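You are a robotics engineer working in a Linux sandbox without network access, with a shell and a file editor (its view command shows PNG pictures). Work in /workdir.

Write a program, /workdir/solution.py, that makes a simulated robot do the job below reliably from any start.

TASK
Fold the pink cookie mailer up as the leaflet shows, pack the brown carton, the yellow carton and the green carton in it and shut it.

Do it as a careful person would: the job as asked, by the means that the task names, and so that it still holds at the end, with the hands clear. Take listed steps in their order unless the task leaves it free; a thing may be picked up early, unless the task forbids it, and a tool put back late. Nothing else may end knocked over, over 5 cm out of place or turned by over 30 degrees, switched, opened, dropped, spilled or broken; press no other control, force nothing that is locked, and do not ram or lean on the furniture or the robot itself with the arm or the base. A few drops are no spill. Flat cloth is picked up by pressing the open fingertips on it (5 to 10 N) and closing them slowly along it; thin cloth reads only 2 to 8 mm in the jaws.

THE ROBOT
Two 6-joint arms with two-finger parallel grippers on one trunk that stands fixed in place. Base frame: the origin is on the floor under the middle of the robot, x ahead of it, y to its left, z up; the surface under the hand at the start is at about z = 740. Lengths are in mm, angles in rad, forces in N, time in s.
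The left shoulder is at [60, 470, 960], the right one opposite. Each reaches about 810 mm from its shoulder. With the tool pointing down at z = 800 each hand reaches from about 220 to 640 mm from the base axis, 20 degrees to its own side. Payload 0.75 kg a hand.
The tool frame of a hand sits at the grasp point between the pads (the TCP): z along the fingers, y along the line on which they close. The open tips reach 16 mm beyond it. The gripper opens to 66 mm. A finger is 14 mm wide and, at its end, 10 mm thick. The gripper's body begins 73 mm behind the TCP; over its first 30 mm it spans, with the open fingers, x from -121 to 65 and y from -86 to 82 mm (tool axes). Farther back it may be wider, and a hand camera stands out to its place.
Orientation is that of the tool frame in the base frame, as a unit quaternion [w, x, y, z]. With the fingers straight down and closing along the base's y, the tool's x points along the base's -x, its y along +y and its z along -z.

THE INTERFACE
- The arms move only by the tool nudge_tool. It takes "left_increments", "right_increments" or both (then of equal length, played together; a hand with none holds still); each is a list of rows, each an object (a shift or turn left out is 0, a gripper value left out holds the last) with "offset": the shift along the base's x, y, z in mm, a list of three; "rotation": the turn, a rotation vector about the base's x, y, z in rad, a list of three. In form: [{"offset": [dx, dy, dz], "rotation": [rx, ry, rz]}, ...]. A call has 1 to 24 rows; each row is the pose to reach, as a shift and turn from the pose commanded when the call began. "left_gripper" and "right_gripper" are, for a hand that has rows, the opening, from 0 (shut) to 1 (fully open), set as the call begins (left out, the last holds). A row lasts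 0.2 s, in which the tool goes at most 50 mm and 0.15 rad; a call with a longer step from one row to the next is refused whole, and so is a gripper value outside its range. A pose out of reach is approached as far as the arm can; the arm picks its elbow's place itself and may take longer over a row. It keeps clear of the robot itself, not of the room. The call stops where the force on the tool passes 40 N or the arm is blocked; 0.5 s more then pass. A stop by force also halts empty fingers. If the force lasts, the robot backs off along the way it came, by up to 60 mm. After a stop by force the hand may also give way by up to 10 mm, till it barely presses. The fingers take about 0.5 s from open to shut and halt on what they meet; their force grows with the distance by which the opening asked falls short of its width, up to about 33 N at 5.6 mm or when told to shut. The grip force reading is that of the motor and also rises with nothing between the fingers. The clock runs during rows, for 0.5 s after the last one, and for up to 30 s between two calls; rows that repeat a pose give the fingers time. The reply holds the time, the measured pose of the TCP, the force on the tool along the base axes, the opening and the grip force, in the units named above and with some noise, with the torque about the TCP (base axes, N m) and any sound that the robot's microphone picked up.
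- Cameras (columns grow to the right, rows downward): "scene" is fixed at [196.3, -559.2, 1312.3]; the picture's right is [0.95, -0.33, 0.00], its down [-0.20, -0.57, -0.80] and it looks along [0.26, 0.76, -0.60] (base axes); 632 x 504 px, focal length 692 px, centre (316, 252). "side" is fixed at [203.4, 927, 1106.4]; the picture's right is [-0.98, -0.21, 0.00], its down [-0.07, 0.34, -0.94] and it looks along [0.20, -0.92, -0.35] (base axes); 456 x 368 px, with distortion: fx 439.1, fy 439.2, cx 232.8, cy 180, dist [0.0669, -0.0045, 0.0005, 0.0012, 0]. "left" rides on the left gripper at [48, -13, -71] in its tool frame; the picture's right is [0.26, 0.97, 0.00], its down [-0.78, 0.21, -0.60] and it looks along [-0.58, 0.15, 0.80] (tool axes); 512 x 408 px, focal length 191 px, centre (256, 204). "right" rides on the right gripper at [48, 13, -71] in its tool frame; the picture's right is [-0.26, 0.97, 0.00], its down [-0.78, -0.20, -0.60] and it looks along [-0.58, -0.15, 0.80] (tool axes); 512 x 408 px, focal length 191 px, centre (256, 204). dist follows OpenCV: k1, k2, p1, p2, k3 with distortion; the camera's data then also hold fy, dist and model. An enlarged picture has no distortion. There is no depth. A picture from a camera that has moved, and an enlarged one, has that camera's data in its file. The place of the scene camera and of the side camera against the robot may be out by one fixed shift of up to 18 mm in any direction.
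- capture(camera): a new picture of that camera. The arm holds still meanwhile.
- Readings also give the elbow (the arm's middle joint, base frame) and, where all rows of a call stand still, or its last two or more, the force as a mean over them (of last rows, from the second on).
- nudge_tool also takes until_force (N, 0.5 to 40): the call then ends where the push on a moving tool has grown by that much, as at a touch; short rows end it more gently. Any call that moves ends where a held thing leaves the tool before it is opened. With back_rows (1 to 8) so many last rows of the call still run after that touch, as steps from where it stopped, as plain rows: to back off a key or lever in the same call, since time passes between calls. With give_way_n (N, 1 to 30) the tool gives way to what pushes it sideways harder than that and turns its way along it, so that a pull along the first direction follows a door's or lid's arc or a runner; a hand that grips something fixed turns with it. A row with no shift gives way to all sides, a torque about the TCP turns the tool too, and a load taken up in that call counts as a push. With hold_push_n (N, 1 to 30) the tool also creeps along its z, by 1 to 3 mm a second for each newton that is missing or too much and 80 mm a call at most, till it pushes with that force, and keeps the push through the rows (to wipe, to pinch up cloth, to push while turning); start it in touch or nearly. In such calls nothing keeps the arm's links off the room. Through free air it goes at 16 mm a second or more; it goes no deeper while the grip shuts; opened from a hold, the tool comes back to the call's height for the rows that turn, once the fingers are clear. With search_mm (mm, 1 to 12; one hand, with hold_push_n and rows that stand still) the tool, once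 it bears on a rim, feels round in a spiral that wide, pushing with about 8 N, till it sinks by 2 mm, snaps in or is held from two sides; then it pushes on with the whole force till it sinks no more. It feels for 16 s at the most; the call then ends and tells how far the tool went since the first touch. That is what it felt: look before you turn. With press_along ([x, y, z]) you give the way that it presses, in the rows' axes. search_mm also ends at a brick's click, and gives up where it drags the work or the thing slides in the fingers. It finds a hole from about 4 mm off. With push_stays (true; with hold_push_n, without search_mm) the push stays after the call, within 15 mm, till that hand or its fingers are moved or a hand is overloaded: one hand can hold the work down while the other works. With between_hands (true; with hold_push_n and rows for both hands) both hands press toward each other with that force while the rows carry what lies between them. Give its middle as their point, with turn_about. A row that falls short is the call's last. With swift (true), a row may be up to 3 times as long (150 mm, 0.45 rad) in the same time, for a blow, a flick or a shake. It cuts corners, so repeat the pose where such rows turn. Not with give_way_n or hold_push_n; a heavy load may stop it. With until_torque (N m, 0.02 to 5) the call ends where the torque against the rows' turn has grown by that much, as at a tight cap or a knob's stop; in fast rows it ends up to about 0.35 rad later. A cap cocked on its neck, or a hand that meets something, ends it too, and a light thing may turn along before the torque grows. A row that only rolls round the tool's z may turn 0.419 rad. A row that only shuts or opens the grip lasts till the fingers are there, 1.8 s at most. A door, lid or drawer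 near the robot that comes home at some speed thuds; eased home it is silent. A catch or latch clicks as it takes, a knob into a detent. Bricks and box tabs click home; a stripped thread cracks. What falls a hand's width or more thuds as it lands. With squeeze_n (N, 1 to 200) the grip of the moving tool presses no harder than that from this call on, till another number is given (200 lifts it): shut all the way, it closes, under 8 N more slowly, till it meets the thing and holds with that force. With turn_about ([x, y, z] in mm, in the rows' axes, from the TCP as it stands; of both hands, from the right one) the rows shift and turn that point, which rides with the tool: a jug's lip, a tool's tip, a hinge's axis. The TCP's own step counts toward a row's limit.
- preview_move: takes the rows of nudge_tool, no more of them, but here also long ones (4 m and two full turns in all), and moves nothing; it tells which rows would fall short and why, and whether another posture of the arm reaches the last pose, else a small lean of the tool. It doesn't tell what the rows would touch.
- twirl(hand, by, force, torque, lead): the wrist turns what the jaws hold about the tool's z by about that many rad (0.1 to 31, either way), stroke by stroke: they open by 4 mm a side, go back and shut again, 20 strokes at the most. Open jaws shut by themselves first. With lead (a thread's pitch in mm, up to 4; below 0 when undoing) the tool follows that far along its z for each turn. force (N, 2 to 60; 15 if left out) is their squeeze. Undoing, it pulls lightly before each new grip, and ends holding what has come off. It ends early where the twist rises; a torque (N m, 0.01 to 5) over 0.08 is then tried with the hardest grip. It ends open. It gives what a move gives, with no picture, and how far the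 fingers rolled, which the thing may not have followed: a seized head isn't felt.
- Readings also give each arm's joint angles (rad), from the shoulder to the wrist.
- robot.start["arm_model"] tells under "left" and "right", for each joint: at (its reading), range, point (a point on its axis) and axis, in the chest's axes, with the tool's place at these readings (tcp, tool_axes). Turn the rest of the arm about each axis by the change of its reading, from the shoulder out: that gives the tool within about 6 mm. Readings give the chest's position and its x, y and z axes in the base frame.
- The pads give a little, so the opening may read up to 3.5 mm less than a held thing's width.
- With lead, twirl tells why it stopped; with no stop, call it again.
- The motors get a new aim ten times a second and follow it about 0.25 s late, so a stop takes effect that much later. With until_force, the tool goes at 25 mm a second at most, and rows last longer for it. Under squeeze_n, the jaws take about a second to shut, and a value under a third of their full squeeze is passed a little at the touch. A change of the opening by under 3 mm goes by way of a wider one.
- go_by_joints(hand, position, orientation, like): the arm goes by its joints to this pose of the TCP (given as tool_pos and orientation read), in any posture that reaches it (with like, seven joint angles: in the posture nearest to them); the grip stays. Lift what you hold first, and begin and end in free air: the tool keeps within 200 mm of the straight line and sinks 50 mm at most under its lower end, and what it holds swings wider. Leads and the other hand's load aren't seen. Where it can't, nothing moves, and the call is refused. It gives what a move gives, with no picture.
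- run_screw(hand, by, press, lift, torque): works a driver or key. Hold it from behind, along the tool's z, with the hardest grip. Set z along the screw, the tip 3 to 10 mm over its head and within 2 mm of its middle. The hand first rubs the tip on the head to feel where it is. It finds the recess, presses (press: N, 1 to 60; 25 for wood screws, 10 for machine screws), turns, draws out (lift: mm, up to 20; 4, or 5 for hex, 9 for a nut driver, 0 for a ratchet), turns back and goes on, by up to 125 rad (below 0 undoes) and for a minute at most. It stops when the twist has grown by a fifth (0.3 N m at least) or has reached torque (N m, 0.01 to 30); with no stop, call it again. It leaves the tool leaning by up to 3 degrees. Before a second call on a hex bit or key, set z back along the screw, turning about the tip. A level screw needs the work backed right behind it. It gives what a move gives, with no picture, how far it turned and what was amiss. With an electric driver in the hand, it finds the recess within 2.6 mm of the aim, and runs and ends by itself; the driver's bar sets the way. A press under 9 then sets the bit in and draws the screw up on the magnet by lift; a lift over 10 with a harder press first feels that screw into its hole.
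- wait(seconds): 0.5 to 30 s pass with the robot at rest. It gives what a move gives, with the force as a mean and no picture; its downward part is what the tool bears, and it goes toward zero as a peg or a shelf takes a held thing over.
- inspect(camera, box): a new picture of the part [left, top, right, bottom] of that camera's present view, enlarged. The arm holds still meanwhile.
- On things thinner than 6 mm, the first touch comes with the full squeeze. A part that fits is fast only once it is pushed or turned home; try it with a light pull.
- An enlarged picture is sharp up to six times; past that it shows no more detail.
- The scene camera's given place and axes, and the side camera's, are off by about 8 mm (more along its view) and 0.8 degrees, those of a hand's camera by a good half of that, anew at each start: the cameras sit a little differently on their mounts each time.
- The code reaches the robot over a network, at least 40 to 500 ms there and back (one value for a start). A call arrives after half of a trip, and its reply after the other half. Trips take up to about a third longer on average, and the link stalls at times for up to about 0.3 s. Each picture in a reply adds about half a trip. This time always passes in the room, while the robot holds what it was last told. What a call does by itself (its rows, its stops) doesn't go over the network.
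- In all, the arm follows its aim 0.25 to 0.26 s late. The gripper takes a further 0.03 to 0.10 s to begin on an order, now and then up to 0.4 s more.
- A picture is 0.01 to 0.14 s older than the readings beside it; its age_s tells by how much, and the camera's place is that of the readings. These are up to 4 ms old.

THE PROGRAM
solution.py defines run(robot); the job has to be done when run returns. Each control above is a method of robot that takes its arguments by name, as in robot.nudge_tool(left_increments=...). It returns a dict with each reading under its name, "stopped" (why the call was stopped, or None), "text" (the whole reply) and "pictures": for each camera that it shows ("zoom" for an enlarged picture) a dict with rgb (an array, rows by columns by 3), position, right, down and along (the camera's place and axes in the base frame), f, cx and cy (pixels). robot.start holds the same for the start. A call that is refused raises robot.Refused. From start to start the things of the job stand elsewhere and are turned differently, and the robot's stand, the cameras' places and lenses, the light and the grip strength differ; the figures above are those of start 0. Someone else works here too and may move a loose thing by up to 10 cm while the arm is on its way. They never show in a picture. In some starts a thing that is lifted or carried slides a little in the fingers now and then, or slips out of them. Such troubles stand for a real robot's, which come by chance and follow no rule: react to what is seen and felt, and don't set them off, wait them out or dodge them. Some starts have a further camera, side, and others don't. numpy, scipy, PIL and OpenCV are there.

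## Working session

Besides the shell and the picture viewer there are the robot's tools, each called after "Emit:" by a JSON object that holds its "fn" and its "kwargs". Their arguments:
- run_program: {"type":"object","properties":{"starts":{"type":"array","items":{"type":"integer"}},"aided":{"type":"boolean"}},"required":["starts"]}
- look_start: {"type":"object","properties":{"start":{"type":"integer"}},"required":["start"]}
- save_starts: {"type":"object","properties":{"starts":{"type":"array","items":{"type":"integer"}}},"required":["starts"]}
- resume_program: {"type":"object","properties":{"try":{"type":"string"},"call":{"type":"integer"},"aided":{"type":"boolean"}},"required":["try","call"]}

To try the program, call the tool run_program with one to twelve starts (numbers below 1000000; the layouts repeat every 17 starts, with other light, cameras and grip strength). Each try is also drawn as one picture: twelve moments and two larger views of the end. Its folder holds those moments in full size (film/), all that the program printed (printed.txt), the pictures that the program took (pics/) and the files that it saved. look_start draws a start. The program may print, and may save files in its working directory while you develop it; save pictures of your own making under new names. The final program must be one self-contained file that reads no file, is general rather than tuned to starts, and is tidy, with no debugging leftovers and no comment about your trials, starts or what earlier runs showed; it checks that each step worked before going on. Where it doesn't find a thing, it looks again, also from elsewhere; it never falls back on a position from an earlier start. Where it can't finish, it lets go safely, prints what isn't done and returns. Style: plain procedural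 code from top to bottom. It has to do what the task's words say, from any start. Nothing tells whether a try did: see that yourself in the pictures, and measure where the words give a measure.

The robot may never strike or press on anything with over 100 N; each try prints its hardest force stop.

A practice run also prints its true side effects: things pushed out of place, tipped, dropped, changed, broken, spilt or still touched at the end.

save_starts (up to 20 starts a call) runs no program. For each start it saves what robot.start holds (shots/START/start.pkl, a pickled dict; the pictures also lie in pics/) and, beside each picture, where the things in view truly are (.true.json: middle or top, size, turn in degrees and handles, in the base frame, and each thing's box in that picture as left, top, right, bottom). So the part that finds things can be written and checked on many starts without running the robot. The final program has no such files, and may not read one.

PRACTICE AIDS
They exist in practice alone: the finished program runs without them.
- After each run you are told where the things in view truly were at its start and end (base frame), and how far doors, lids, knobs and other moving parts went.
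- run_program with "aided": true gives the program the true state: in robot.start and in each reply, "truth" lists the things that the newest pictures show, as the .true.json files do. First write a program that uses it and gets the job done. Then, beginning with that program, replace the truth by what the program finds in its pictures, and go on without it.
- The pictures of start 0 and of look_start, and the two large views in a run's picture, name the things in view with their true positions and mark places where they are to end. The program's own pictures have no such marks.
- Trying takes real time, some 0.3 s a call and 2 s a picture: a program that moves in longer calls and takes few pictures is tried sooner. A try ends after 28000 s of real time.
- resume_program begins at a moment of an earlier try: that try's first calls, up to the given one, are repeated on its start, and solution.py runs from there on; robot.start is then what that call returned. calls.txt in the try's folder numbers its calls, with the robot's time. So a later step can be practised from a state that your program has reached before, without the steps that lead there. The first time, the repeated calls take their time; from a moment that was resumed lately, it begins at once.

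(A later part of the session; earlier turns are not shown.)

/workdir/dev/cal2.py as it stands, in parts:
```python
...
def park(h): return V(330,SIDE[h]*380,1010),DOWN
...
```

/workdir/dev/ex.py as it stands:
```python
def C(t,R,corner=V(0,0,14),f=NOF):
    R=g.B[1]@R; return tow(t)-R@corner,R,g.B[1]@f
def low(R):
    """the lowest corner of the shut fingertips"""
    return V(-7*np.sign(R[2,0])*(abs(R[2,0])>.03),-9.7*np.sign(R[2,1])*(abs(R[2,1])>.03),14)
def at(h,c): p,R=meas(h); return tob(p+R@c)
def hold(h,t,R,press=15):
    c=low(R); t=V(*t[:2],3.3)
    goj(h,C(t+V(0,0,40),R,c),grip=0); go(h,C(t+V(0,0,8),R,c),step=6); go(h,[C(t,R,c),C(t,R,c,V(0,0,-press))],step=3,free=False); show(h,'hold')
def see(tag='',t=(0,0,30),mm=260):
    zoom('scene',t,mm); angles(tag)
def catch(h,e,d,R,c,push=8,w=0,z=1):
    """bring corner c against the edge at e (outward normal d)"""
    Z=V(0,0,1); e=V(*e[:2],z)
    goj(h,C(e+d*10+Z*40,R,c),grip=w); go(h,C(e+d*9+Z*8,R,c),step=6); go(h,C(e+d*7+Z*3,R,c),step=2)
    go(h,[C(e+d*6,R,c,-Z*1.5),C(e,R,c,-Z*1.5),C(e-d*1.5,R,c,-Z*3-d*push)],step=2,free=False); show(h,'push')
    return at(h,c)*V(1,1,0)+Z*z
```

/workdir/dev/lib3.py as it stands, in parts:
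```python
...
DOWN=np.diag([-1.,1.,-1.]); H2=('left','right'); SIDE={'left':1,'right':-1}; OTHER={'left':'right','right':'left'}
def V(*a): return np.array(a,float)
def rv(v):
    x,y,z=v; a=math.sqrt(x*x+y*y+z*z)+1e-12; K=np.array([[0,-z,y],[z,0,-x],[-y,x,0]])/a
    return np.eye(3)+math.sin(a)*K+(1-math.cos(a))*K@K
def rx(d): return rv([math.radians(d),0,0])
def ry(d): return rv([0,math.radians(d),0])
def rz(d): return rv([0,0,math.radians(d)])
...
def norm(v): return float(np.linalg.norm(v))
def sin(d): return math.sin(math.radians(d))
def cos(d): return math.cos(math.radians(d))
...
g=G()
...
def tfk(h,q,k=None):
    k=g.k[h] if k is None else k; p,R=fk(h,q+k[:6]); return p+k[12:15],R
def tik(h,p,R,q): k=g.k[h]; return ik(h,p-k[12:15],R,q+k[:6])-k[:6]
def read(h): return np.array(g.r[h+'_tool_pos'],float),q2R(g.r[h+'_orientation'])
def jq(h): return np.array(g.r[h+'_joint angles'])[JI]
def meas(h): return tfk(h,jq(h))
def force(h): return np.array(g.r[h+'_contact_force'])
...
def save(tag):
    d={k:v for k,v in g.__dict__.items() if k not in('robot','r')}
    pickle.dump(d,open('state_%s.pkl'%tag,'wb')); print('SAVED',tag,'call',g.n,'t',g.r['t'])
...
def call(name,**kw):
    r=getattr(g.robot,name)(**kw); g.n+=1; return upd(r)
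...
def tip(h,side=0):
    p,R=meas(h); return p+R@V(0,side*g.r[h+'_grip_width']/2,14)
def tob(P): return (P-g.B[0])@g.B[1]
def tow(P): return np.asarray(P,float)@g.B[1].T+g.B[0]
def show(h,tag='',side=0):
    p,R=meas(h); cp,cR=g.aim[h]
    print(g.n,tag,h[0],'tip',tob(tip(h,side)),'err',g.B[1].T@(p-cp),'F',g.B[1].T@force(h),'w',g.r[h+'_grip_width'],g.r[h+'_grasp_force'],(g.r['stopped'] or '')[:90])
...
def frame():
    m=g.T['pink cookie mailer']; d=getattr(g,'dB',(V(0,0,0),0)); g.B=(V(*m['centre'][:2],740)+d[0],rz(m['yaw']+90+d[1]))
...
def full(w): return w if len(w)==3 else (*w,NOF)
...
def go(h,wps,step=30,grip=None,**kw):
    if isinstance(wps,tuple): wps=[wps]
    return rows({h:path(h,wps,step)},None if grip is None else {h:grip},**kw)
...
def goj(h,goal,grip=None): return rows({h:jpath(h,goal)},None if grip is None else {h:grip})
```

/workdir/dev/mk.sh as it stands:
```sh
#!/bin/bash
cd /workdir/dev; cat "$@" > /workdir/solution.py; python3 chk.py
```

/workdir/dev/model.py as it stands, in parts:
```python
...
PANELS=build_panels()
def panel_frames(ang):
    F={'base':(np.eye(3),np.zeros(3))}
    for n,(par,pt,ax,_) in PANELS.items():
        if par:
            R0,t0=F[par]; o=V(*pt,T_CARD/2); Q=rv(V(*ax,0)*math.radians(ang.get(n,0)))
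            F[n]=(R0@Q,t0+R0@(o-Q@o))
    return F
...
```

View /workdir/v/a.png

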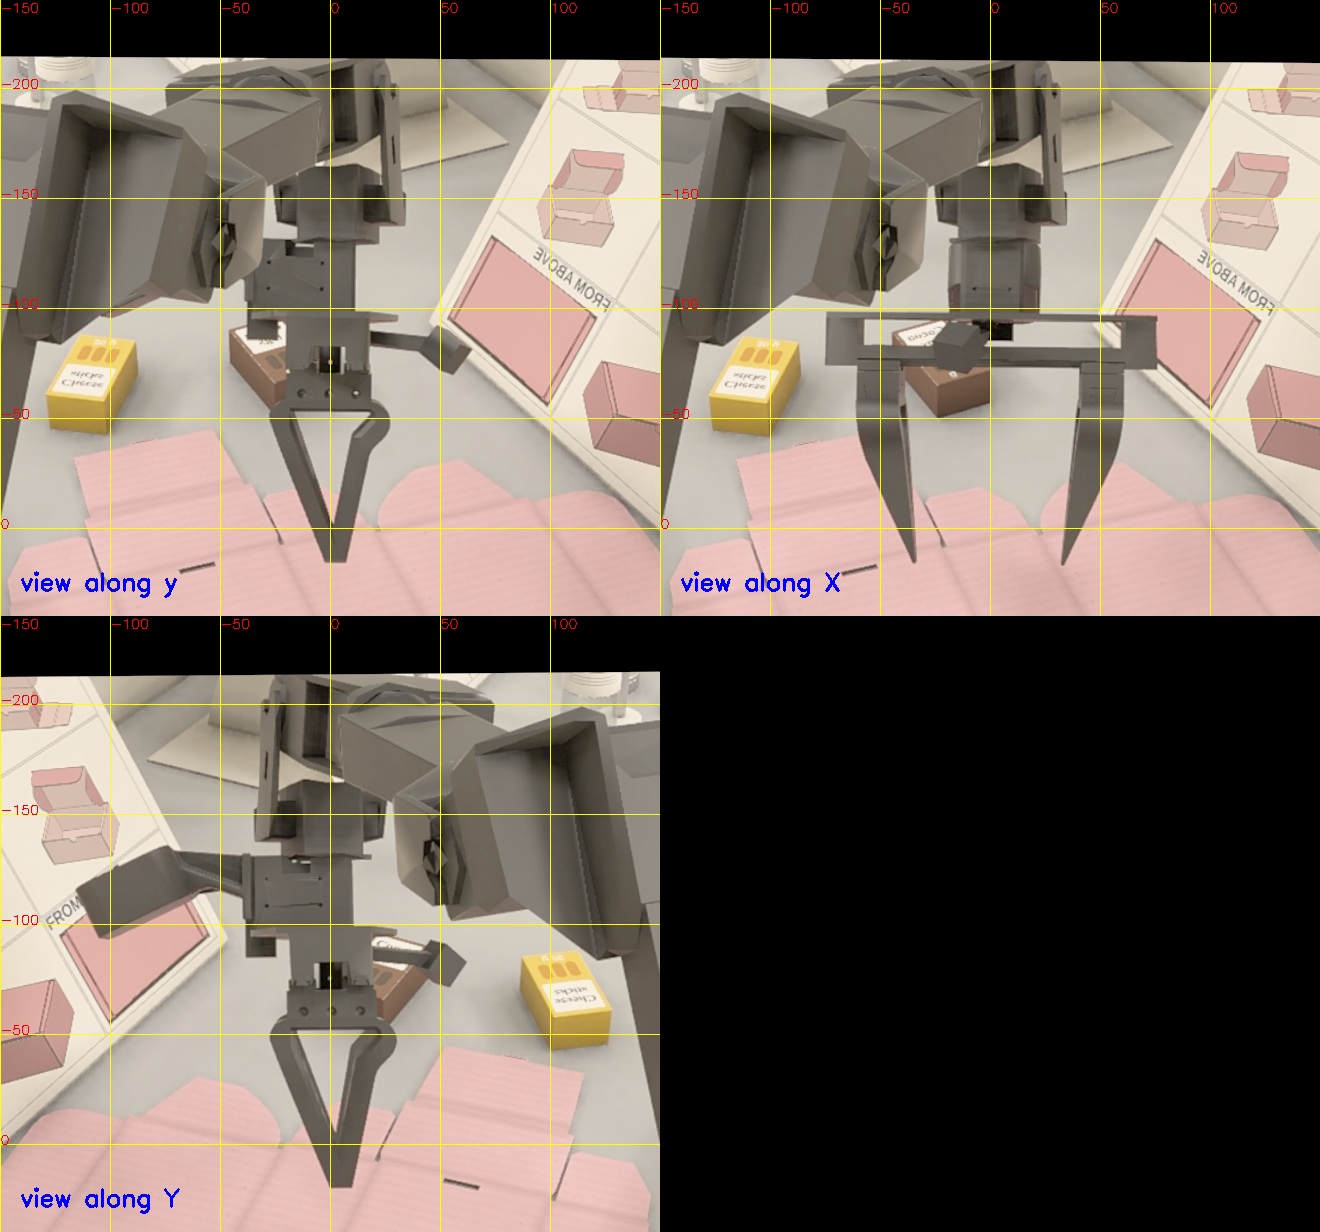

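```bash
cd /workdir/dev; cat > coll.py <<'E'
def hand_boxes(h,w):
    B=[]
    for s in (1,-1):
        for z0,z1,x0,x1,t in ((0,14,-9,8,9.7),(-15,0,-15,11,13),(-32,-15,-22,15,19),(-57,-32,-30,27,27),(-73,-57,-22,20,27)):
            B.append(('tip' if z1==14 else 'finger',(x0,min(s*w/2,s*(w/2+t)),z0),(x1,max(s*w/2,s*(w/2+t)),z1)))
    y=-13*SIDE[h]
    return B+[('rail',(-24,-82,-97),(20,82,-73)),('plate',(-42,-82,-101),(32,82,-95)),('cam',(20,y-13,-93),(65,y+13,-68)),('d405',(-121,-23,-138),(-68,23,-93)),('mount',(-70,-20,-136),(-40,20,-112)),('body',(-44,-24,-132),(16,24,-86)),('wrist',(-32,-32,-235),(32,32,-130))]
def box_points(lo,hi,step=9):
    ax=[np.linspace(a,b,max(2,math.ceil((b-a)/step)+1)) for a,b in zip(lo,hi)]; X=np.stack(np.meshgrid(*ax),-1).reshape(-1,3)
    return X[((X==lo)|(X==hi)).sum(1)>=2]
_HP={}
def hand_points(h,w):
    k=(h,round(w))
    if k not in _HP:
        B=hand_boxes(h,w); X=[box_points(np.array(b[1],float),np.array(b[2],float)) for b in B]; _HP[k]=(np.vstack(X),np.concatenate([[b[0]]*len(x) for b,x in zip(B,X)]))
    return _HP[k]
def to_boxes(X,B):
    lo=np.array([b[1] for b in B]); hi=np.array([b[2] for b in B]); d=np.maximum(lo-X[:,None],X[:,None]-hi)
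    return np.linalg.norm(np.maximum(d,0),axis=2)+np.minimum(d.max(2),0)
_PP={}
for n_,p_ in PANELS.items():
    poly_=np.array(p_[3],np.float32); lo_,hi_=poly_.min(0),poly_.max(0)
    pts_=[(u,v) for u in np.arange(lo_[0]+3,hi_[0],6) for v in np.arange(lo_[1]+3,hi_[1],6) if cv2.pointPolygonTest(poly_,(float(u),float(v)),False)>0]
    pts_+=[tuple(x) for a,b in zip(poly_,np.roll(poly_,-1,0)) for x in np.linspace(a,b,max(2,int(norm(a-b)/4)))]
    _PP[n_]=np.c_[np.array(pts_),np.full(len(pts_),1.2)]
def clearance(pose,w,ang,only=None):
    """pose: hand -> (p,R). Returns {pair: distance}"""
    out={}; F=panel_frames(ang); W={}
    for h in pose:
        X,N=hand_points(h,w[h]); W[h]=X@pose[h][1].T+pose[h][0]
    for h in pose:
        if only and h not in only: continue
        X,N=hand_points(h,w[h]); p,R=pose[h]; B=hand_boxes(h,w[h]); o=OTHER[h]; m=N!='tip'
        i=W[h][m][:,2].argmin()
        if N[m][i]!='finger' or W[h][m][i,2]<741: out[h[0]+':'+N[m][i]+'-table']=W[h][m][i,2]-742.5
        d=to_boxes(W[h],[('',(-200,-560,775),(187,560,848))])[:,0]; out[h[0]+':'+N[d.argmin()]+'-stand']=d.min()
        d=(getattr(g,'leaf',600)+(W[h][:,2]-740)*.25-W[h][:,0]); out[h[0]+':'+N[d.argmin()]+'-leaflet']=d.min()
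        if o in pose:
            for a,b in ((h,o),(o,h)):
                Bb=hand_boxes(b,w[b]); d=to_boxes((W[a]-pose[b][0])@pose[b][1],Bb); i,j=np.unravel_index(d.argmin(),d.shape); nm={a:hand_points(a,w[a])[1][i],b:Bb[j][0]}
                k='l:%s-r:%s'%(nm['left'],nm['right']); out[k]=min(out.get(k,99),d.min())
        for n,X in _PP.items():
            d=to_boxes((tow(X@F[n][0].T+F[n][1])-p)@R,B).min(0)-1.2
            for j in np.where(d<6)[0]:
                if abs(F[n][0][2,2])>.999 and F[n][1][2]<1 and B[j][0] in('tip','finger'): continue
                k=h[0]+':'+B[j][0]+'-'+n; out[k]=min(out.get(k,99),d[j])
    return out
def vet(ps):
    n=max(len(v) for v in ps.values()); worst={}; ang=getattr(g,'ang',{}); A=getattr(g,'ang_path',None); g.ang_path=None
    for i in sorted(set(np.linspace(0,n-1,min(n,14)).round().astype(int))):
        pose={h:(ps[h][min(i,len(ps[h])-1)][:2] if h in ps else g.aim[h]) for h in H2}
        for k,d in clearance(pose,g.w,ang|(A((i+1)/n) if A else {}),ps).items():
            if d<(12 if '-r:' in k or 'stand' in k or 'leaflet' in k else 6 if 'table' in k else 3) and d<worst.get(k,(99,))[0]: worst[k]=(d,i)
    if A: g.ang=ang|A(1)
    if worst: print('   VET',g.n,getattr(g,'what',''),' '.join('%s %.0f@%d/%d'%(k,d,i,n) for k,(d,i) in worst.items()))
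    for h,v in ps.items():
        q=g.q[h]; rg=g.range[h]
        for i,w in enumerate(v):
            q2=tik(h,w[0],w[1],q)
            if norm(tfk(h,q2)[0]-w[0])>.5 or (q2<rg[:,0]+.05).any() or (q2>rg[:,1]-.05).any() or q2[2]<.2 or np.abs(q2-q).max()>.35: print('   REACH',g.n,getattr(g,'what',''),h,i,n,np.round(q2,2).tolist()); break
            q=q2
_rows=rows
def rows(ps,grip=None,**kw):
    if grip: g.w.update(grip)
    if getattr(g,'mock',0): vet(ps)
    return _rows(ps,grip,**kw)
E
cat > mock.py <<'E'
"""Runs solution.py on an ideal kinematic robot: only for vetting paths."""
import sys,pickle,numpy as np
ns={}; exec(compile(open('/workdir/solution.py').read(),'solution.py','exec'),ns); g=ns['g']; g.mock=1
from scipy.spatial.transform import Rotation as Rot
class R:
    Refused=Exception
    def __init__(s): s.start=pickle.load(open('/workdir/shots/12/start.pkl','rb')); s.t=0
    def reply(s):
        r=dict(s.start); r['text']=''; r['t']=s.t
        for h in ns['H2']:
            q=ns['tik'](h,*g.aim[h],g.q[h]); p,M=ns['fk'](h,q); x,y,z,w=Rot.from_matrix(M).as_quat()
            r[h+'_tool_pos']=p; r[h+'_orientation']=[w,x,y,z]; r[h+'_joint angles']=np.insert(q,2,0); r[h+'_grip_width']=g.w[h]
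        return r
    def nudge_tool(s,**k): s.t+=.9+.2*len(k.get('left_increments') or k['right_increments']); return s.reply()
    def inspect(s,**k): s.t+=.4; return s.reply()
    capture=wait=go_by_joints=inspect
import os; os.chdir('/tmp'); r=R()
ld=ns['load']
def load(robot,path): ld(robot,path); g.mock=1; ns['upd'](robot.reply())
ns['load']=load; ns['show']=ns['angles']=lambda *a,**k:None
ns['main'](r); print('mock time %.0f s, calls %d'%(r.t,g.n))
E
cat > e.py <<'E'
def main(robot):
    load(robot,'/workdir/runs/031_start12/state_cal.pkl'); g.leaf=650
    hold('right',V(25,-25,5),rx(36)@DOWN,20); see(); frame()
    h='left'; d=V(-1,0,0); e=V(-108.8,-25,0); R=ry(3)@rz(-90)@DOWN; H=V(-51.4,0,1.5)
    c=V(0,33*np.sign(-R[0,1]),14); print(c,R@c)
    e=catch(h,e,d,R,c,10,66,1.5); print(e,at(h,c))
    a0=0
    for a in (3,6,10,15,22,30,45,60,75,90):
        go(h,[C(H+ry(b)@(e-H),R,c,ry(b)@(-d*10+V(0,0,min(4,.5+b*.15)))) for b in np.linspace(a0,a,4)[1:]],step=2,free=False); a0=a
        r=(at(h,c)-H); print(a,at(h,c),'at %.1f r %.1f'%(math.degrees(math.atan2(r[2],-r[0])),norm(r[::2])),g.B[1].T@force(h)); see('',(-60,0,30),150)
        if a>=10 and g.T['front wall']['now']<a-8 and not getattr(g,'mock',0): break
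    show('right'); p,R=g.aim[h]; go(h,(p+g.B[1]@V(-25,0,0),R),step=5); go(h,(p+g.B[1]@V(-25,0,60),R)); see('',(-60,0,30),150); call('wait',seconds=10); see('',(-60,0,30),150)
E
./mk.sh lib3.py model.py vis1.py cal2.py coll.py ex.py e.py; python3 mock.py
```

```text
[  0. -33.  14.] [-33.7  -0.  -12.3]
   VET 48  l:finger-r:rail 0@9/12 l:rail-r:plate -8@11/12 l:finger-r:cam -6@11/12
   VET 49  l:finger-r:cam -10@0/6 l:rail-r:plate -6@2/6 l:plate-r:plate -3@4/6 l:rail-r:cam -3@5/6
   VET 50  l:rail-r:cam -5@2/3 l:plate-r:plate -2@0/3
   VET 51  l:plate-r:plate -3@1/12 l:rail-r:cam -5@2/12 l:plate-r:rail -9@11/12 l:rail-r:rail -5@5/12 l:rail-r:finger -6@7/12
[-107.3  -25.     1.5] [-107.3  -25.     1.5]
   VET 52  l:plate-r:rail -9@3/4 l:rail-r:finger -6@0/4 l:rail-r:rail -7@3/4
3 [-107.2  -25.     4.4] at 3.0 r 55.9 [-0.4  0.2  0.5]
   VET 54  l:plate-r:rail -9@2/3 l:rail-r:rail -8@2/3
6 [-107.   -25.     7.3] at 6.0 r 55.9 [-0.4  0.2  0.5]
   VET 56  l:plate-r:rail -9@2/3 l:rail-r:rail -9@2/3
10 [-106.5  -25.    11.2] at 10.0 r 55.9 [-0.4  0.2  0.5]
   VET 58  l:plate-r:rail -10@2/3 l:rail-r:rail -10@2/3
15 [-105.4  -25.    16. ] at 15.0 r 55.9 [-0.4  0.2  0.5]
   VET 60  l:plate-r:rail -11@4/6 l:rail-r:rail -12@5/6
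22 [-103.2  -25.    22.4] at 22.0 r 55.9 [-0.4  0.2  0.5]
   VET 62  l:rail-r:rail -12@3/6
30 [-99.8 -25.   29.5] at 30.0 r 55.9 [-0.4  0.2  0.5]
   VET 64  l:rail-r:rail -12@2/9 l:finger-r:cam -7@0/9 l:rail-r:plate -12@4/9
45 [-90.9 -25.   41. ] at 45.0 r 55.9 [-0.4  0.2  0.5]
   VET 66  l:rail-r:rail -12@5/9 l:rail-r:plate -12@3/9 l:finger-r:rail -12@8/9
60 [-79.4 -25.   49.9] at 60.0 r 55.9 [-0.4  0.2  0.5]
   VET 68  l:finger-r:rail -12@5/9 l:rail-r:plate -12@8/9 l:rail-r:rail -11@3/9 l:finger-r:finger -12@7/9
75 [-65.9 -25.   55.5] at 75.0 r 55.9 [-0.4  0.2  0.5]
   VET 70  l:finger-r:rail -12@0/9 l:rail-r:plate -12@0/9 l:d405-r:wrist -19@8/9
90 [-51.4 -25.   57.4] at 90.0 r 55.9 [-0.4  0.2  0.5]
   VET 72  l:d405-r:wrist -15@0/7 l:finger-r:rail -12@6/7 l:rail-r:plate -11@3/7
   VET 73  l:finger-r:rail -12@0/2 l:finger-r:plate -8@1/2
mock time 49 s, calls 77
```

```bash
cd /workdir/dev; cat >> ex.py <<'E'
Z=V(0,0,1)
def lean(az,tilt,roll=0): return rv(V(-sin(az),cos(az),0)*math.radians(tilt))@rz(roll)@DOWN
def yaw_of(R): return math.degrees(math.atan2(R[1,0],R[0,0]))
def mocked(): return getattr(g,'mock',0)
def refind():
    if not mocked(): see(); frame()
def drag(h,spot,x,y,yaw,press=8):
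    R=lean(0,0,0); t=V(*spot,3.5); g.what='drag'
    goj(h,C(t+Z*40,R),grip=66); go(h,C(t+Z*8,R),step=6); go(h,[C(t,R),C(t,R,f=-Z*press)],step=3,free=False); show(h,'press')
    (p0,R0),a0=g.B,yaw_of(g.B[1]); p1=V(x,y,p0[2]); W=[]
    for k in np.linspace(0,1,6)[1:]: g.B=(p0+(p1-p0)*k,rz(a0+(yaw-a0)*k)); W.append(C(t,R,f=-Z*press))
    go(h,W,step=8,free=False); show(h,'dragged'); go(h,[C(t,R),C(t+Z*8,R)],step=4,free=False); go(h,C(t+Z*70,R))
def arc(h,H,axis,e,Rf,c,ff,a0,a1,step=3,**kw):
    """carry corner c from e round the hinge (H, axis)"""
    W=[]
    for b in np.linspace(a0,a1,max(2,int(abs(a1-a0)/5)+1))[1:]:
        Q=rv(axis*math.radians(b)); W.append(C(H+Q@((e(b) if callable(e) else e)-H),Rf(b),c(b) if callable(c) else c,Q@ff(b)))
    return go(h,W,step=step,free=False,**kw)
E
cat > e.py <<'E'
def main(robot):
    load(robot,'/workdir/runs/031_start12/state_cal.pkl'); g.leaf=650
    drag('left',(80,0),290,140,0); goj('left',park('left')); refind(); save('flat')
    hold('right',V(30,20,5),lean(-115,42,65),15); refind()
    h='left'; d=V(1,0,0); e=V(259.6,30,0); R=ry(-3)@lean(90,15,-90); H=V(51.4,0,1.5)
    c=V(-7,33*np.sign(R[0,1]),14); c[0]=low(R)[0]; print(c,R@c)
    e=catch(h,e,d,R,c,5,66,1.5); print(e,at(h,c))
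    a0=0
    for a in (2,5,10,20,30,45,60,75):
        arc(h,H,V(0,-1,0),lambda b:e-d*min(b*.2,8),lambda b:R,c,lambda b:-d*5+Z*min(1.5,.3+b*.05),a0,a); a0=a
        r=(at(h,c)-H); print(a,at(h,c),'at %.1f r %.1f'%(math.degrees(math.atan2(r[2],r[0])),norm(r[::2])),g.B[1].T@force(h)); see('',(100,0,50),200)
        if a>=10 and g.T['back wall']['now']<a*.2 and not mocked(): break
    show('right'); p,R=g.aim[h]; go(h,(p+g.B[1]@V(60,0,0),R),step=5); go(h,(p+g.B[1]@V(60,100,60),R)); see('',(100,0,50),200); call('wait',seconds=10); see('',(100,0,50),200)
E
./mk.sh lib3.py model.py vis1.py cal2.py coll.py ex.py e.py; python3 mock.py
```

```text
SAVED flat call 51 t 16.9
[ 7. 33. 14.] [ 33.8   3.1 -13.6]
[258.1  30.    1.5] [258.1  30.    1.5]
2 [257.6  30.    8.7] at 2.0 r 206.3 [-0.4  0.1  0.5]
5 [256.3  30.   19.4] at 5.0 r 205.7 [-0.4  0.1  0.5]
10 [253.  30.  37.] at 10.0 r 204.7 [-0.4  0.1  0.5]
20 [241.9  30.   70.8] at 20.0 r 202.7 [-0.4  0.1  0.5]
30 [225.2  30.  101.8] at 30.0 r 200.7 [-0.4  0.1  0.5]
45 [191.9  30.  142. ] at 45.0 r 198.7 [-0.4  0.1  0.5]
60 [150.7  30.  173.6] at 60.0 r 198.7 [-0.4  0.1  0.5]
   VET 72 drag l:tip-r:d405 -5@17/18 l:finger-r:d405 3@13/18
75 [102.8  30.  193.4] at 75.0 r 198.7 [-0.4  0.1  0.5]
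   VET 74 drag l:tip-r:d405 -4@0/13
mock time 71 s, calls 79
```

```bash
cd /workdir/dev; ls -la; wc -l *.py; cat lib3.py
```

```text
total 2388
drwxr-xr-x 2 agent agent    4096 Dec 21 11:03 .
drwxr-xr-x 9 agent agent    4096 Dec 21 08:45 ..
-rw-r--r-- 1 agent agent    1078 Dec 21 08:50 an.py
-rw-r--r-- 1 agent agent     831 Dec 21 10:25 an10.py
-rw-r--r-- 1 agent agent     318 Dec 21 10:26 an11.py
-rw-r--r-- 1 agent agent     365 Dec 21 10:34 an12.py
-rw-r--r-- 1 agent agent     568 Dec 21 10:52 an13.py
-rw-r--r-- 1 agent agent     977 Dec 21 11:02 an14.py
-rw-r--r-- 1 agent agent     770 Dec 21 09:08 an2.py
-rw-r--r-- 1 agent agent    2372 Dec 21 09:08 an3.py
-rw-r--r-- 1 agent agent     864 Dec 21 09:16 an4.py
-rw-r--r-- 1 agent agent    2180 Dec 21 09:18 an5.py
-rw-r--r-- 1 agent agent    1760 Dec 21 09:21 an6.py
-rw-r--r-- 1 agent agent    1731 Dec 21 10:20 an7.py
-rw-r--r-- 1 agent agent     954 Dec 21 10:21 an8.py
-rw-r--r-- 1 agent agent    1267 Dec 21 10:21 an9.py
-rw-r--r-- 1 agent agent 2260130 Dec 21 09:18 cal.pkl
-rw-r--r-- 1 agent agent    4759 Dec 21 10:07 cal2.py
-rw-r--r-- 1 agent agent     406 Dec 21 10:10 chk.py
-rw-r--r-- 1 agent agent    4199 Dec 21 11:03 coll.py
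-rw-r--r-- 1 agent agent     985 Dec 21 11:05 e.py
-rw-r--r-- 1 agent agent    2016 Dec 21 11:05 ex.py
-rw-r--r-- 1 agent agent    2486 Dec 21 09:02 fit0.py
-rw-r--r-- 1 agent agent     832 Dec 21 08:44 geo.py
-rw-r--r-- 1 agent agent    3748 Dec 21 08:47 lib0.py
-rw-r--r-- 1 agent agent    7170 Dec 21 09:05 lib1.py
-rw-r--r-- 1 agent agent    8790 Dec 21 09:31 lib2.py
-rw-r--r-- 1 agent agent   10565 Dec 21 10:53 lib3.py
-rwxr-xr-x 1 agent agent      77 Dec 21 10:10 mk.sh
-rw-r--r-- 1 agent agent    1165 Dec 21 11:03 mock.py
-rw-r--r-- 1 agent agent    2893 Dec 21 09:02 model.py
-rw-r--r-- 1 agent agent    1046 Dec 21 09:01 outl.py
-rwxr-xr-x 1 agent agent     257 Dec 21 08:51 sh.sh
-rw-r--r-- 1 agent agent     633 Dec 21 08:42 sheet.py
-rw-r--r-- 1 agent agent     734 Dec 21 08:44 top.py
-rw-r--r-- 1 agent agent    1297 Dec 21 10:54 top2.py
-rw-r--r-- 1 agent agent     910 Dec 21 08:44 util.py
-rw-r--r-- 1 agent agent    4122 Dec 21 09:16 vis1.py
   18 an.py
   12 an10.py
    7 an11.py
    9 an12.py
   11 an13.py
   12 an14.py
   14 an2.py
   27 an3.py
   13 an4.py
   32 an5.py
   23 an6.py
   24 an7.py
   14 an8.py
   19 an9.py
   70 cal2.py
    8 chk.py
   66 coll.py
   13 e.py
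   35 ex.py
   37 fit0.py
   15 geo.py
   80 lib0.py
  147 lib1.py
  173 lib2.py
  187 lib3.py
   21 mock.py
   48 model.py
   17 outl.py
   14 sheet.py
   13 top.py
   19 top2.py
   21 util.py
   64 vis1.py
 1283 total
import math, pickle, time
import cv2
import numpy as np
from scipy.optimize import least_squares
from scipy.spatial.transform import Rotation as Rot
np.set_printoptions(precision=1, suppress=True, linewidth=200)
DOWN=np.diag([-1.,1.,-1.]); H2=('left','right'); SIDE={'left':1,'right':-1}; OTHER={'left':'right','right':'left'}
def V(*a): return np.array(a,float)
def rv(v):
    x,y,z=v; a=math.sqrt(x*x+y*y+z*z)+1e-12; K=np.array([[0,-z,y],[z,0,-x],[-y,x,0]])/a
    return np.eye(3)+math.sin(a)*K+(1-math.cos(a))*K@K
def rx(d): return rv([math.radians(d),0,0])
def ry(d): return rv([0,math.radians(d),0])
def rz(d): return rv([0,0,math.radians(d)])
def q2R(q): return Rot.from_quat([q[1],q[2],q[3],q[0]]).as_matrix()
def lg(R): return Rot.from_matrix(R).as_rotvec()
def norm(v): return float(np.linalg.norm(v))
def sin(d): return math.sin(math.radians(d))
def cos(d): return math.cos(math.radians(d))
class G: pass
g=G()
JI=[0,1,3,4,5,6]
FR=V(3.2,8.3,7.3,3.5,4.3,3)*1e-3; SAG=V(0,3.1,2.6,14,9,0)*1e-3
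def fk(h,q,jac=False):
    at,axes,points,tcp,T=g.arm[h]
    R=np.eye(3); t=V(0,0,960); ax=[];pt=[]
    for a,w,o in zip(q-at,axes,points):
        ax.append(R@w); pt.append(R@o+t); Q=rv(w*a); t=t+R@(o-Q@o); R=R@Q
    p=R@tcp+t
    if jac=='weight':
        R=R@T; c=np.array([(pt[1]+pt[2])/2,(pt[2]+pt[3])/2,(pt[3]+pt[4])/2,pt[5],p+R@V(-12,0,-115)]); m=V(.8,.35,.4,.12,.55)*9.81e-3
        return np.array([0]+[(ax[j][0]*(c[j-1:,1]-pt[j][1])-ax[j][1]*(c[j-1:,0]-pt[j][0]))@m[j-1:] for j in range(1,6)])
    if jac: return p,R@T,np.vstack([np.cross(ax,p-np.array(pt)).T,np.array(ax).T])
    return p,R@T
def ik(h,p,R,q):
    q=np.array(q,float)
    for _ in range(40):
        a,T,J=fk(h,q,True); e=np.r_[p-a,200*lg(R@T.T)]; J[3:]*=200
        if norm(e)<.02: break
        d=np.linalg.solve(J.T@J+np.eye(6)*10,J.T@e); q+=d*min(1,.4/np.abs(d).max())
    return q
def tfk(h,q,k=None):
    k=g.k[h] if k is None else k; p,R=fk(h,q+k[:6]); return p+k[12:15],R
def tik(h,p,R,q): k=g.k[h]; return ik(h,p-k[12:15],R,q+k[:6])-k[:6]
def read(h): return np.array(g.r[h+'_tool_pos'],float),q2R(g.r[h+'_orientation'])
def jq(h): return np.array(g.r[h+'_joint angles'])[JI]
def meas(h): return tfk(h,jq(h))
def force(h): return np.array(g.r[h+'_contact_force'])
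def cam_axes(c): return np.array([c['right'],c['down'],c['along']])
def init(robot):
    g.robot=robot; g.T={}; g.n=0
    upd(robot.start); g.arm={}; g.range={}; g.mount={}
    g.cams={k:{a:b for a,b in v.items() if a!='rgb'}|{'shape':v['rgb'].shape} for k,v in robot.start['pictures'].items()}
    for h in H2:
        m=robot.start['arm_model'][h]; ax=np.array(m['axis'])[JI]; U,_,W=np.linalg.svd(np.array(m['tool_axes']).T)
        g.arm[h]=(np.array(m['at'])[JI],ax/np.linalg.norm(ax,axis=1)[:,None],np.array(m['point'])[JI],np.array(m['tcp']),U@W)
        g.range[h]=np.array(m['range'])[JI]; p,R=read(h); c=g.cams[h]; g.mount[h]=(R.T@(c['position']-p),cam_axes(c)@R)
    g.k={h:np.zeros(15) for h in H2}
    g.cmd={h:read(h) for h in H2}; g.aim=dict(g.cmd); g.q={h:jq(h) for h in H2}
    g.log=[]; g.off={h:V(0,0,1) for h in H2}; g.f={h:NOF for h in H2}; g.bend={h:np.zeros(6) for h in H2}; g.s={h:np.zeros(6) for h in H2}; g.w={h:66. for h in H2}
def save(tag):
    d={k:v for k,v in g.__dict__.items() if k not in('robot','r')}
    pickle.dump(d,open('state_%s.pkl'%tag,'wb')); print('SAVED',tag,'call',g.n,'t',g.r['t'])
def load(robot,path):
    g.robot=robot; g.off={h:V(0,0,1) for h in H2}; g.f={h:NOF for h in H2}; g.bend={h:np.zeros(6) for h in H2}; g.__dict__.update(pickle.load(open(path,'rb'))); g.log=[]; upd(robot.start)
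def call(name,**kw):
    r=getattr(g.robot,name)(**kw); g.n+=1; return upd(r)
def upd(r):
    if 'left_tool_pos' in r: g.r=r
    for x in r.get('truth') or []: g.T[x['name'].replace('pink cookie mailer ','')]=x|{'n':g.n}
    return r
def tip(h,side=0):
    p,R=meas(h); return p+R@V(0,side*g.r[h+'_grip_width']/2,14)
def tob(P): return (P-g.B[0])@g.B[1]
def tow(P): return np.asarray(P,float)@g.B[1].T+g.B[0]
def show(h,tag='',side=0):
    p,R=meas(h); cp,cR=g.aim[h]
    print(g.n,tag,h[0],'tip',tob(tip(h,side)),'err',g.B[1].T@(p-cp),'F',g.B[1].T@force(h),'w',g.r[h+'_grip_width'],g.r[h+'_grasp_force'],(g.r['stopped'] or '')[:90])
def short(k): return ''.join(w[0] for w in k.split()) if k!='lid' else k
def angles(tag=''):
    m=g.T['pink cookie mailer']
    print(g.n,tag,'ANG',' '.join('%s=%.0f%s'%(short(k),v['now'],'' if v['n']>=g.n-1 else '?') for k,v in sorted(g.T.items()) if 'now' in v and abs(v['now'])>.5),m['centre'],m['yaw']+90,m['tilt'])
def frame():
    m=g.T['pink cookie mailer']; d=getattr(g,'dB',(V(0,0,0),0)); g.B=(V(*m['centre'][:2],740)+d[0],rz(m['yaw']+90+d[1]))
def slack(h,q):
    """how far the command lies ahead of the joints: by weight, and either way by friction"""
    tau=fk(h,q,'weight'); return SAG*tau,FR+V(0,1.6e-3*abs(tau[1]),0,0,0,0)
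def sync(h,goal):
    q=solve(h,*goal); p,R=fk(h,q+slack(h,q)[0]); x,y,z,w=Rot.from_matrix(R).as_quat()
    call('go_by_joints',hand=h,position=p.tolist(),orientation=[w,x,y,z],like=np.insert(q,2,0).tolist())
    g.cmd[h]=(p,R); g.aim[h]=goal; g.q[h]=jq(h); g.s[h]=np.clip((q-jq(h))/slack(h,q)[1],-1,1)
GIVE=V(8,3.5,3.5,8,6.5,15)*1e-6
NOF=np.zeros(3)
def full(w): return w if len(w)==3 else (*w,NOF)
def rows(ps,grip=None,free=True,**kw):
    """ps: hand -> list of (true place, axes, force to exert)."""
    n=max(len(v) for v in ps.values()); C={}; speed={}; moved={}
    for h,v in ps.items():
        C[h]=[]; q=g.q[h]; s=g.s[h]; run=np.zeros(6); v=[full(w) for w in v]; bent=q+g.bend[h]
        for p,R,f in v+[v[-1]]*(n-len(v)):
            q=tik(h,p+g.off[h],R,q); J=fk(h,q,True)[2]; g.bend[h]=GIVE*(J.T@np.r_[f,np.cross(R[:,2]*14,f)])
            dq=q+g.bend[h]-bent; bent=bent+dq; s=np.clip(s+dq/.0015,-1,1); a,d=slack(h,q)
            C[h].append(fk(h,bent+a+d*s)); run=np.where(run*dq>=0,run+dq,dq)
        g.q[h]=q; g.s[h]=s; g.aim[h]=v[-1][:2]; g.f[h]=v[-1][2]; speed[h]=np.abs(dq).max(); moved[h]=abs(run)>.002
    D={h:[] for h in C}
    for i in range(n):
        a={h:(C[h][i-1] if i else g.cmd[h],C[h][i]) for h in C}; m=max(len(line(*a[h],48,.145)) for h in C)
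        for h in C: D[h]+=line(*a[h],n=m)
    C=D
    for i in range(0,len(C[h]),24):
        a={}
        for h,v in C.items():
            v=v[i:i+24]; p0,R0=g.cmd[h]
            a[h+'_increments']=[{'offset':(p-p0).tolist(),'rotation':lg(R@R0.T).tolist()} for p,R,_ in v]
            if grip and h in grip: a[h+'_gripper']=grip[h]/66; g.w[h]=grip[h]
            g.cmd[h]=v[-1][:2]
        r=call('nudge_tool',**a,**kw)
        x=extra(r)
        if x: print('   >',x[:300])
        if r['stopped']:
            for h in H2: g.cmd[h]=read(h); g.aim[h]=meas(h); g.q[h]=jq(h); g.s[h]=np.zeros(6); g.bend[h]=np.zeros(6); g.f[h]=NOF
            if 'until_force' not in kw and not getattr(g,'tolerate',0): raise SystemError(r['stopped'])
            return r
    for h in ps:
        fr=(free is True or bool(free and h in free)) and not g.f[h].any()
        g.log.append((g.n,h,fr,g.q[h],jq(h),g.s[h],speed[h],moved[h],g.off[h].copy(),np.r_[force(h),g.r[h+'_wrist_torque']]))
        if fr and speed[h]<.02 and moved[h][:3].any(): g.off[h]=np.clip(g.off[h]+.5*np.clip(g.aim[h][0]-meas(h)[0],-4,4),-12,12)
    return r
def line(a,b,step=30,turn=.11,n=None):
    a,b=full(a),full(b); w=lg(b[1]@a[1].T); n=n or max(1,math.ceil((norm(b[0]-a[0])+norm(b[2]-a[2])*.7)/step),math.ceil(norm(w)/turn))
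    return [(a[0]+(b[0]-a[0])*k/n,rv(w*k/n)@a[1],a[2]+(b[2]-a[2])*k/n) for k in range(1,n+1)]
def path(h,wps,step=30):
    out=[];a=(*g.aim[h],g.f[h])
    for b in wps: out+=line(a,b,step); a=b
    return out
def P(h,t,R,side=0,w=None):
    """TCP pose that puts a fingertip at t (box frame), R in the box frame"""
    R=g.B[1]@R; w=g.w[h] if w is None else w
    return tow(t)-R@V(0,side*w/2,14),R
def go(h,wps,step=30,grip=None,**kw):
    if isinstance(wps,tuple): wps=[wps]
    return rows({h:path(h,wps,step)},None if grip is None else {h:grip},**kw)
def go2(l,r,step=30,grip=None,**kw):
    if isinstance(l,tuple): l=[l]
    if isinstance(r,tuple): r=[r]
    return rows({'left':path('left',l,step),'right':path('right',r,step)},grip,**kw)
def settle(h,tol=1.,n=3):
    for _ in range(n):
        if norm(meas(h)[0]-g.aim[h][0])<tol: break
        g.off[h]=g.off[h]+.7*(g.aim[h][0]-meas(h)[0]); rows({h:[g.aim[h]]},free=False)
def proj(c,P):
    d=np.asarray(P,float)-c['position']; z=d@c['along']
    return np.stack([c['cx']+c['f']*(d@c['right'])/z,c['cy']+c['f']*(d@c['down'])/z],-1)
def zoom(cam,t,mm=100):
    X=tow(t); c=g.cams[cam]
    if cam in H2: c=hand_cam(cam,jq(cam),c,g.k[cam])
    q=proj(c,X); s=mm*c['f']/((X-c['position'])@c['along']); H,W=c['shape'][:2]
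    b=[max(0,q[0]-s),max(0,q[1]-s*.8),min(W,q[0]+s),min(H,q[1]+s*.8)]
    return call('inspect',camera=cam,box=[int(x) for x in b])
def look(tag='',t=(0,0,30),mm=200,cam='scene'):
    zoom(cam,t,mm); angles(tag)
def cap(cam): return call('capture',camera=cam)
def run(robot):
    try: main(robot); pickle.dump((g.arm,g.log),open('log.pkl','wb'))
    except SystemError as e:
        print('ABORT',e); [show(h) for h in H2]; look('abort')
def extra(r): return ' | '.join(l for l in r['text'].split('\n') if l and not l.startswith(('t:','left_','right_','chest','left joints','right joints','stops so')))
def resync(h):
    q=jq(h); g.q[h]=q; g.aim[h]=meas(h); a,f=slack(h,q); g.cmd[h]=fk(h,q+a+f*g.s[h])
def hand_cam(h,q,c,k):
    """the hand camera's true place for joint readings q under the corrections k"""
    p,R=tfk(h,q,k); m,A=g.mount[h]; A=A@rv(k[9:12]).T@R.T
    return dict(c,position=p+R@(m+k[6:9]),right=A[0],down=A[1],along=A[2])
def solve(h,p,R,f=None):
    """joint readings for a true pose, wrist unflipped, inside the ranges; None if there are none"""
    rg=g.range[h]; d=p-V(60,SIDE[h]*470,0); a=math.atan2(d[1],d[0])
    for q in (g.q[h],tik(h,p,DOWN,g.q[h]*V(1,1,1,0,0,0)+V(0,0,0,0,1.3,g.q[h][0]))):
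        q=tik(h,p,R,q)
        if q[4]<0: q=tik(h,p,R,q*V(1,1,1,1,-1,1)+V(0,0,0,math.pi,0,math.pi))
        q=(q+math.pi)%(2*math.pi)-math.pi
        if norm(tfk(h,q)[0]-p)<.2 and (q>rg[:,0]+.08).all() and (q<rg[:,1]-.08).all() and q[2]>.25 and q[4]>0: return q
def jpath(h,goal,q0=None):
    q0=g.q[h] if q0 is None else q0; q=solve(h,*goal)
    if q is None: raise SystemError('out of reach %s %s'%(h,goal[0]))
    n=max(1,math.ceil(np.abs((q-q0)*V(1.6,1.6,1.3,1,1,1)).max()/.12))
    return [tfk(h,q0+(q-q0)*k/n) for k in range(1,n+1)]
def goj(h,goal,grip=None): return rows({h:jpath(h,goal)},None if grip is None else {h:grip})
```

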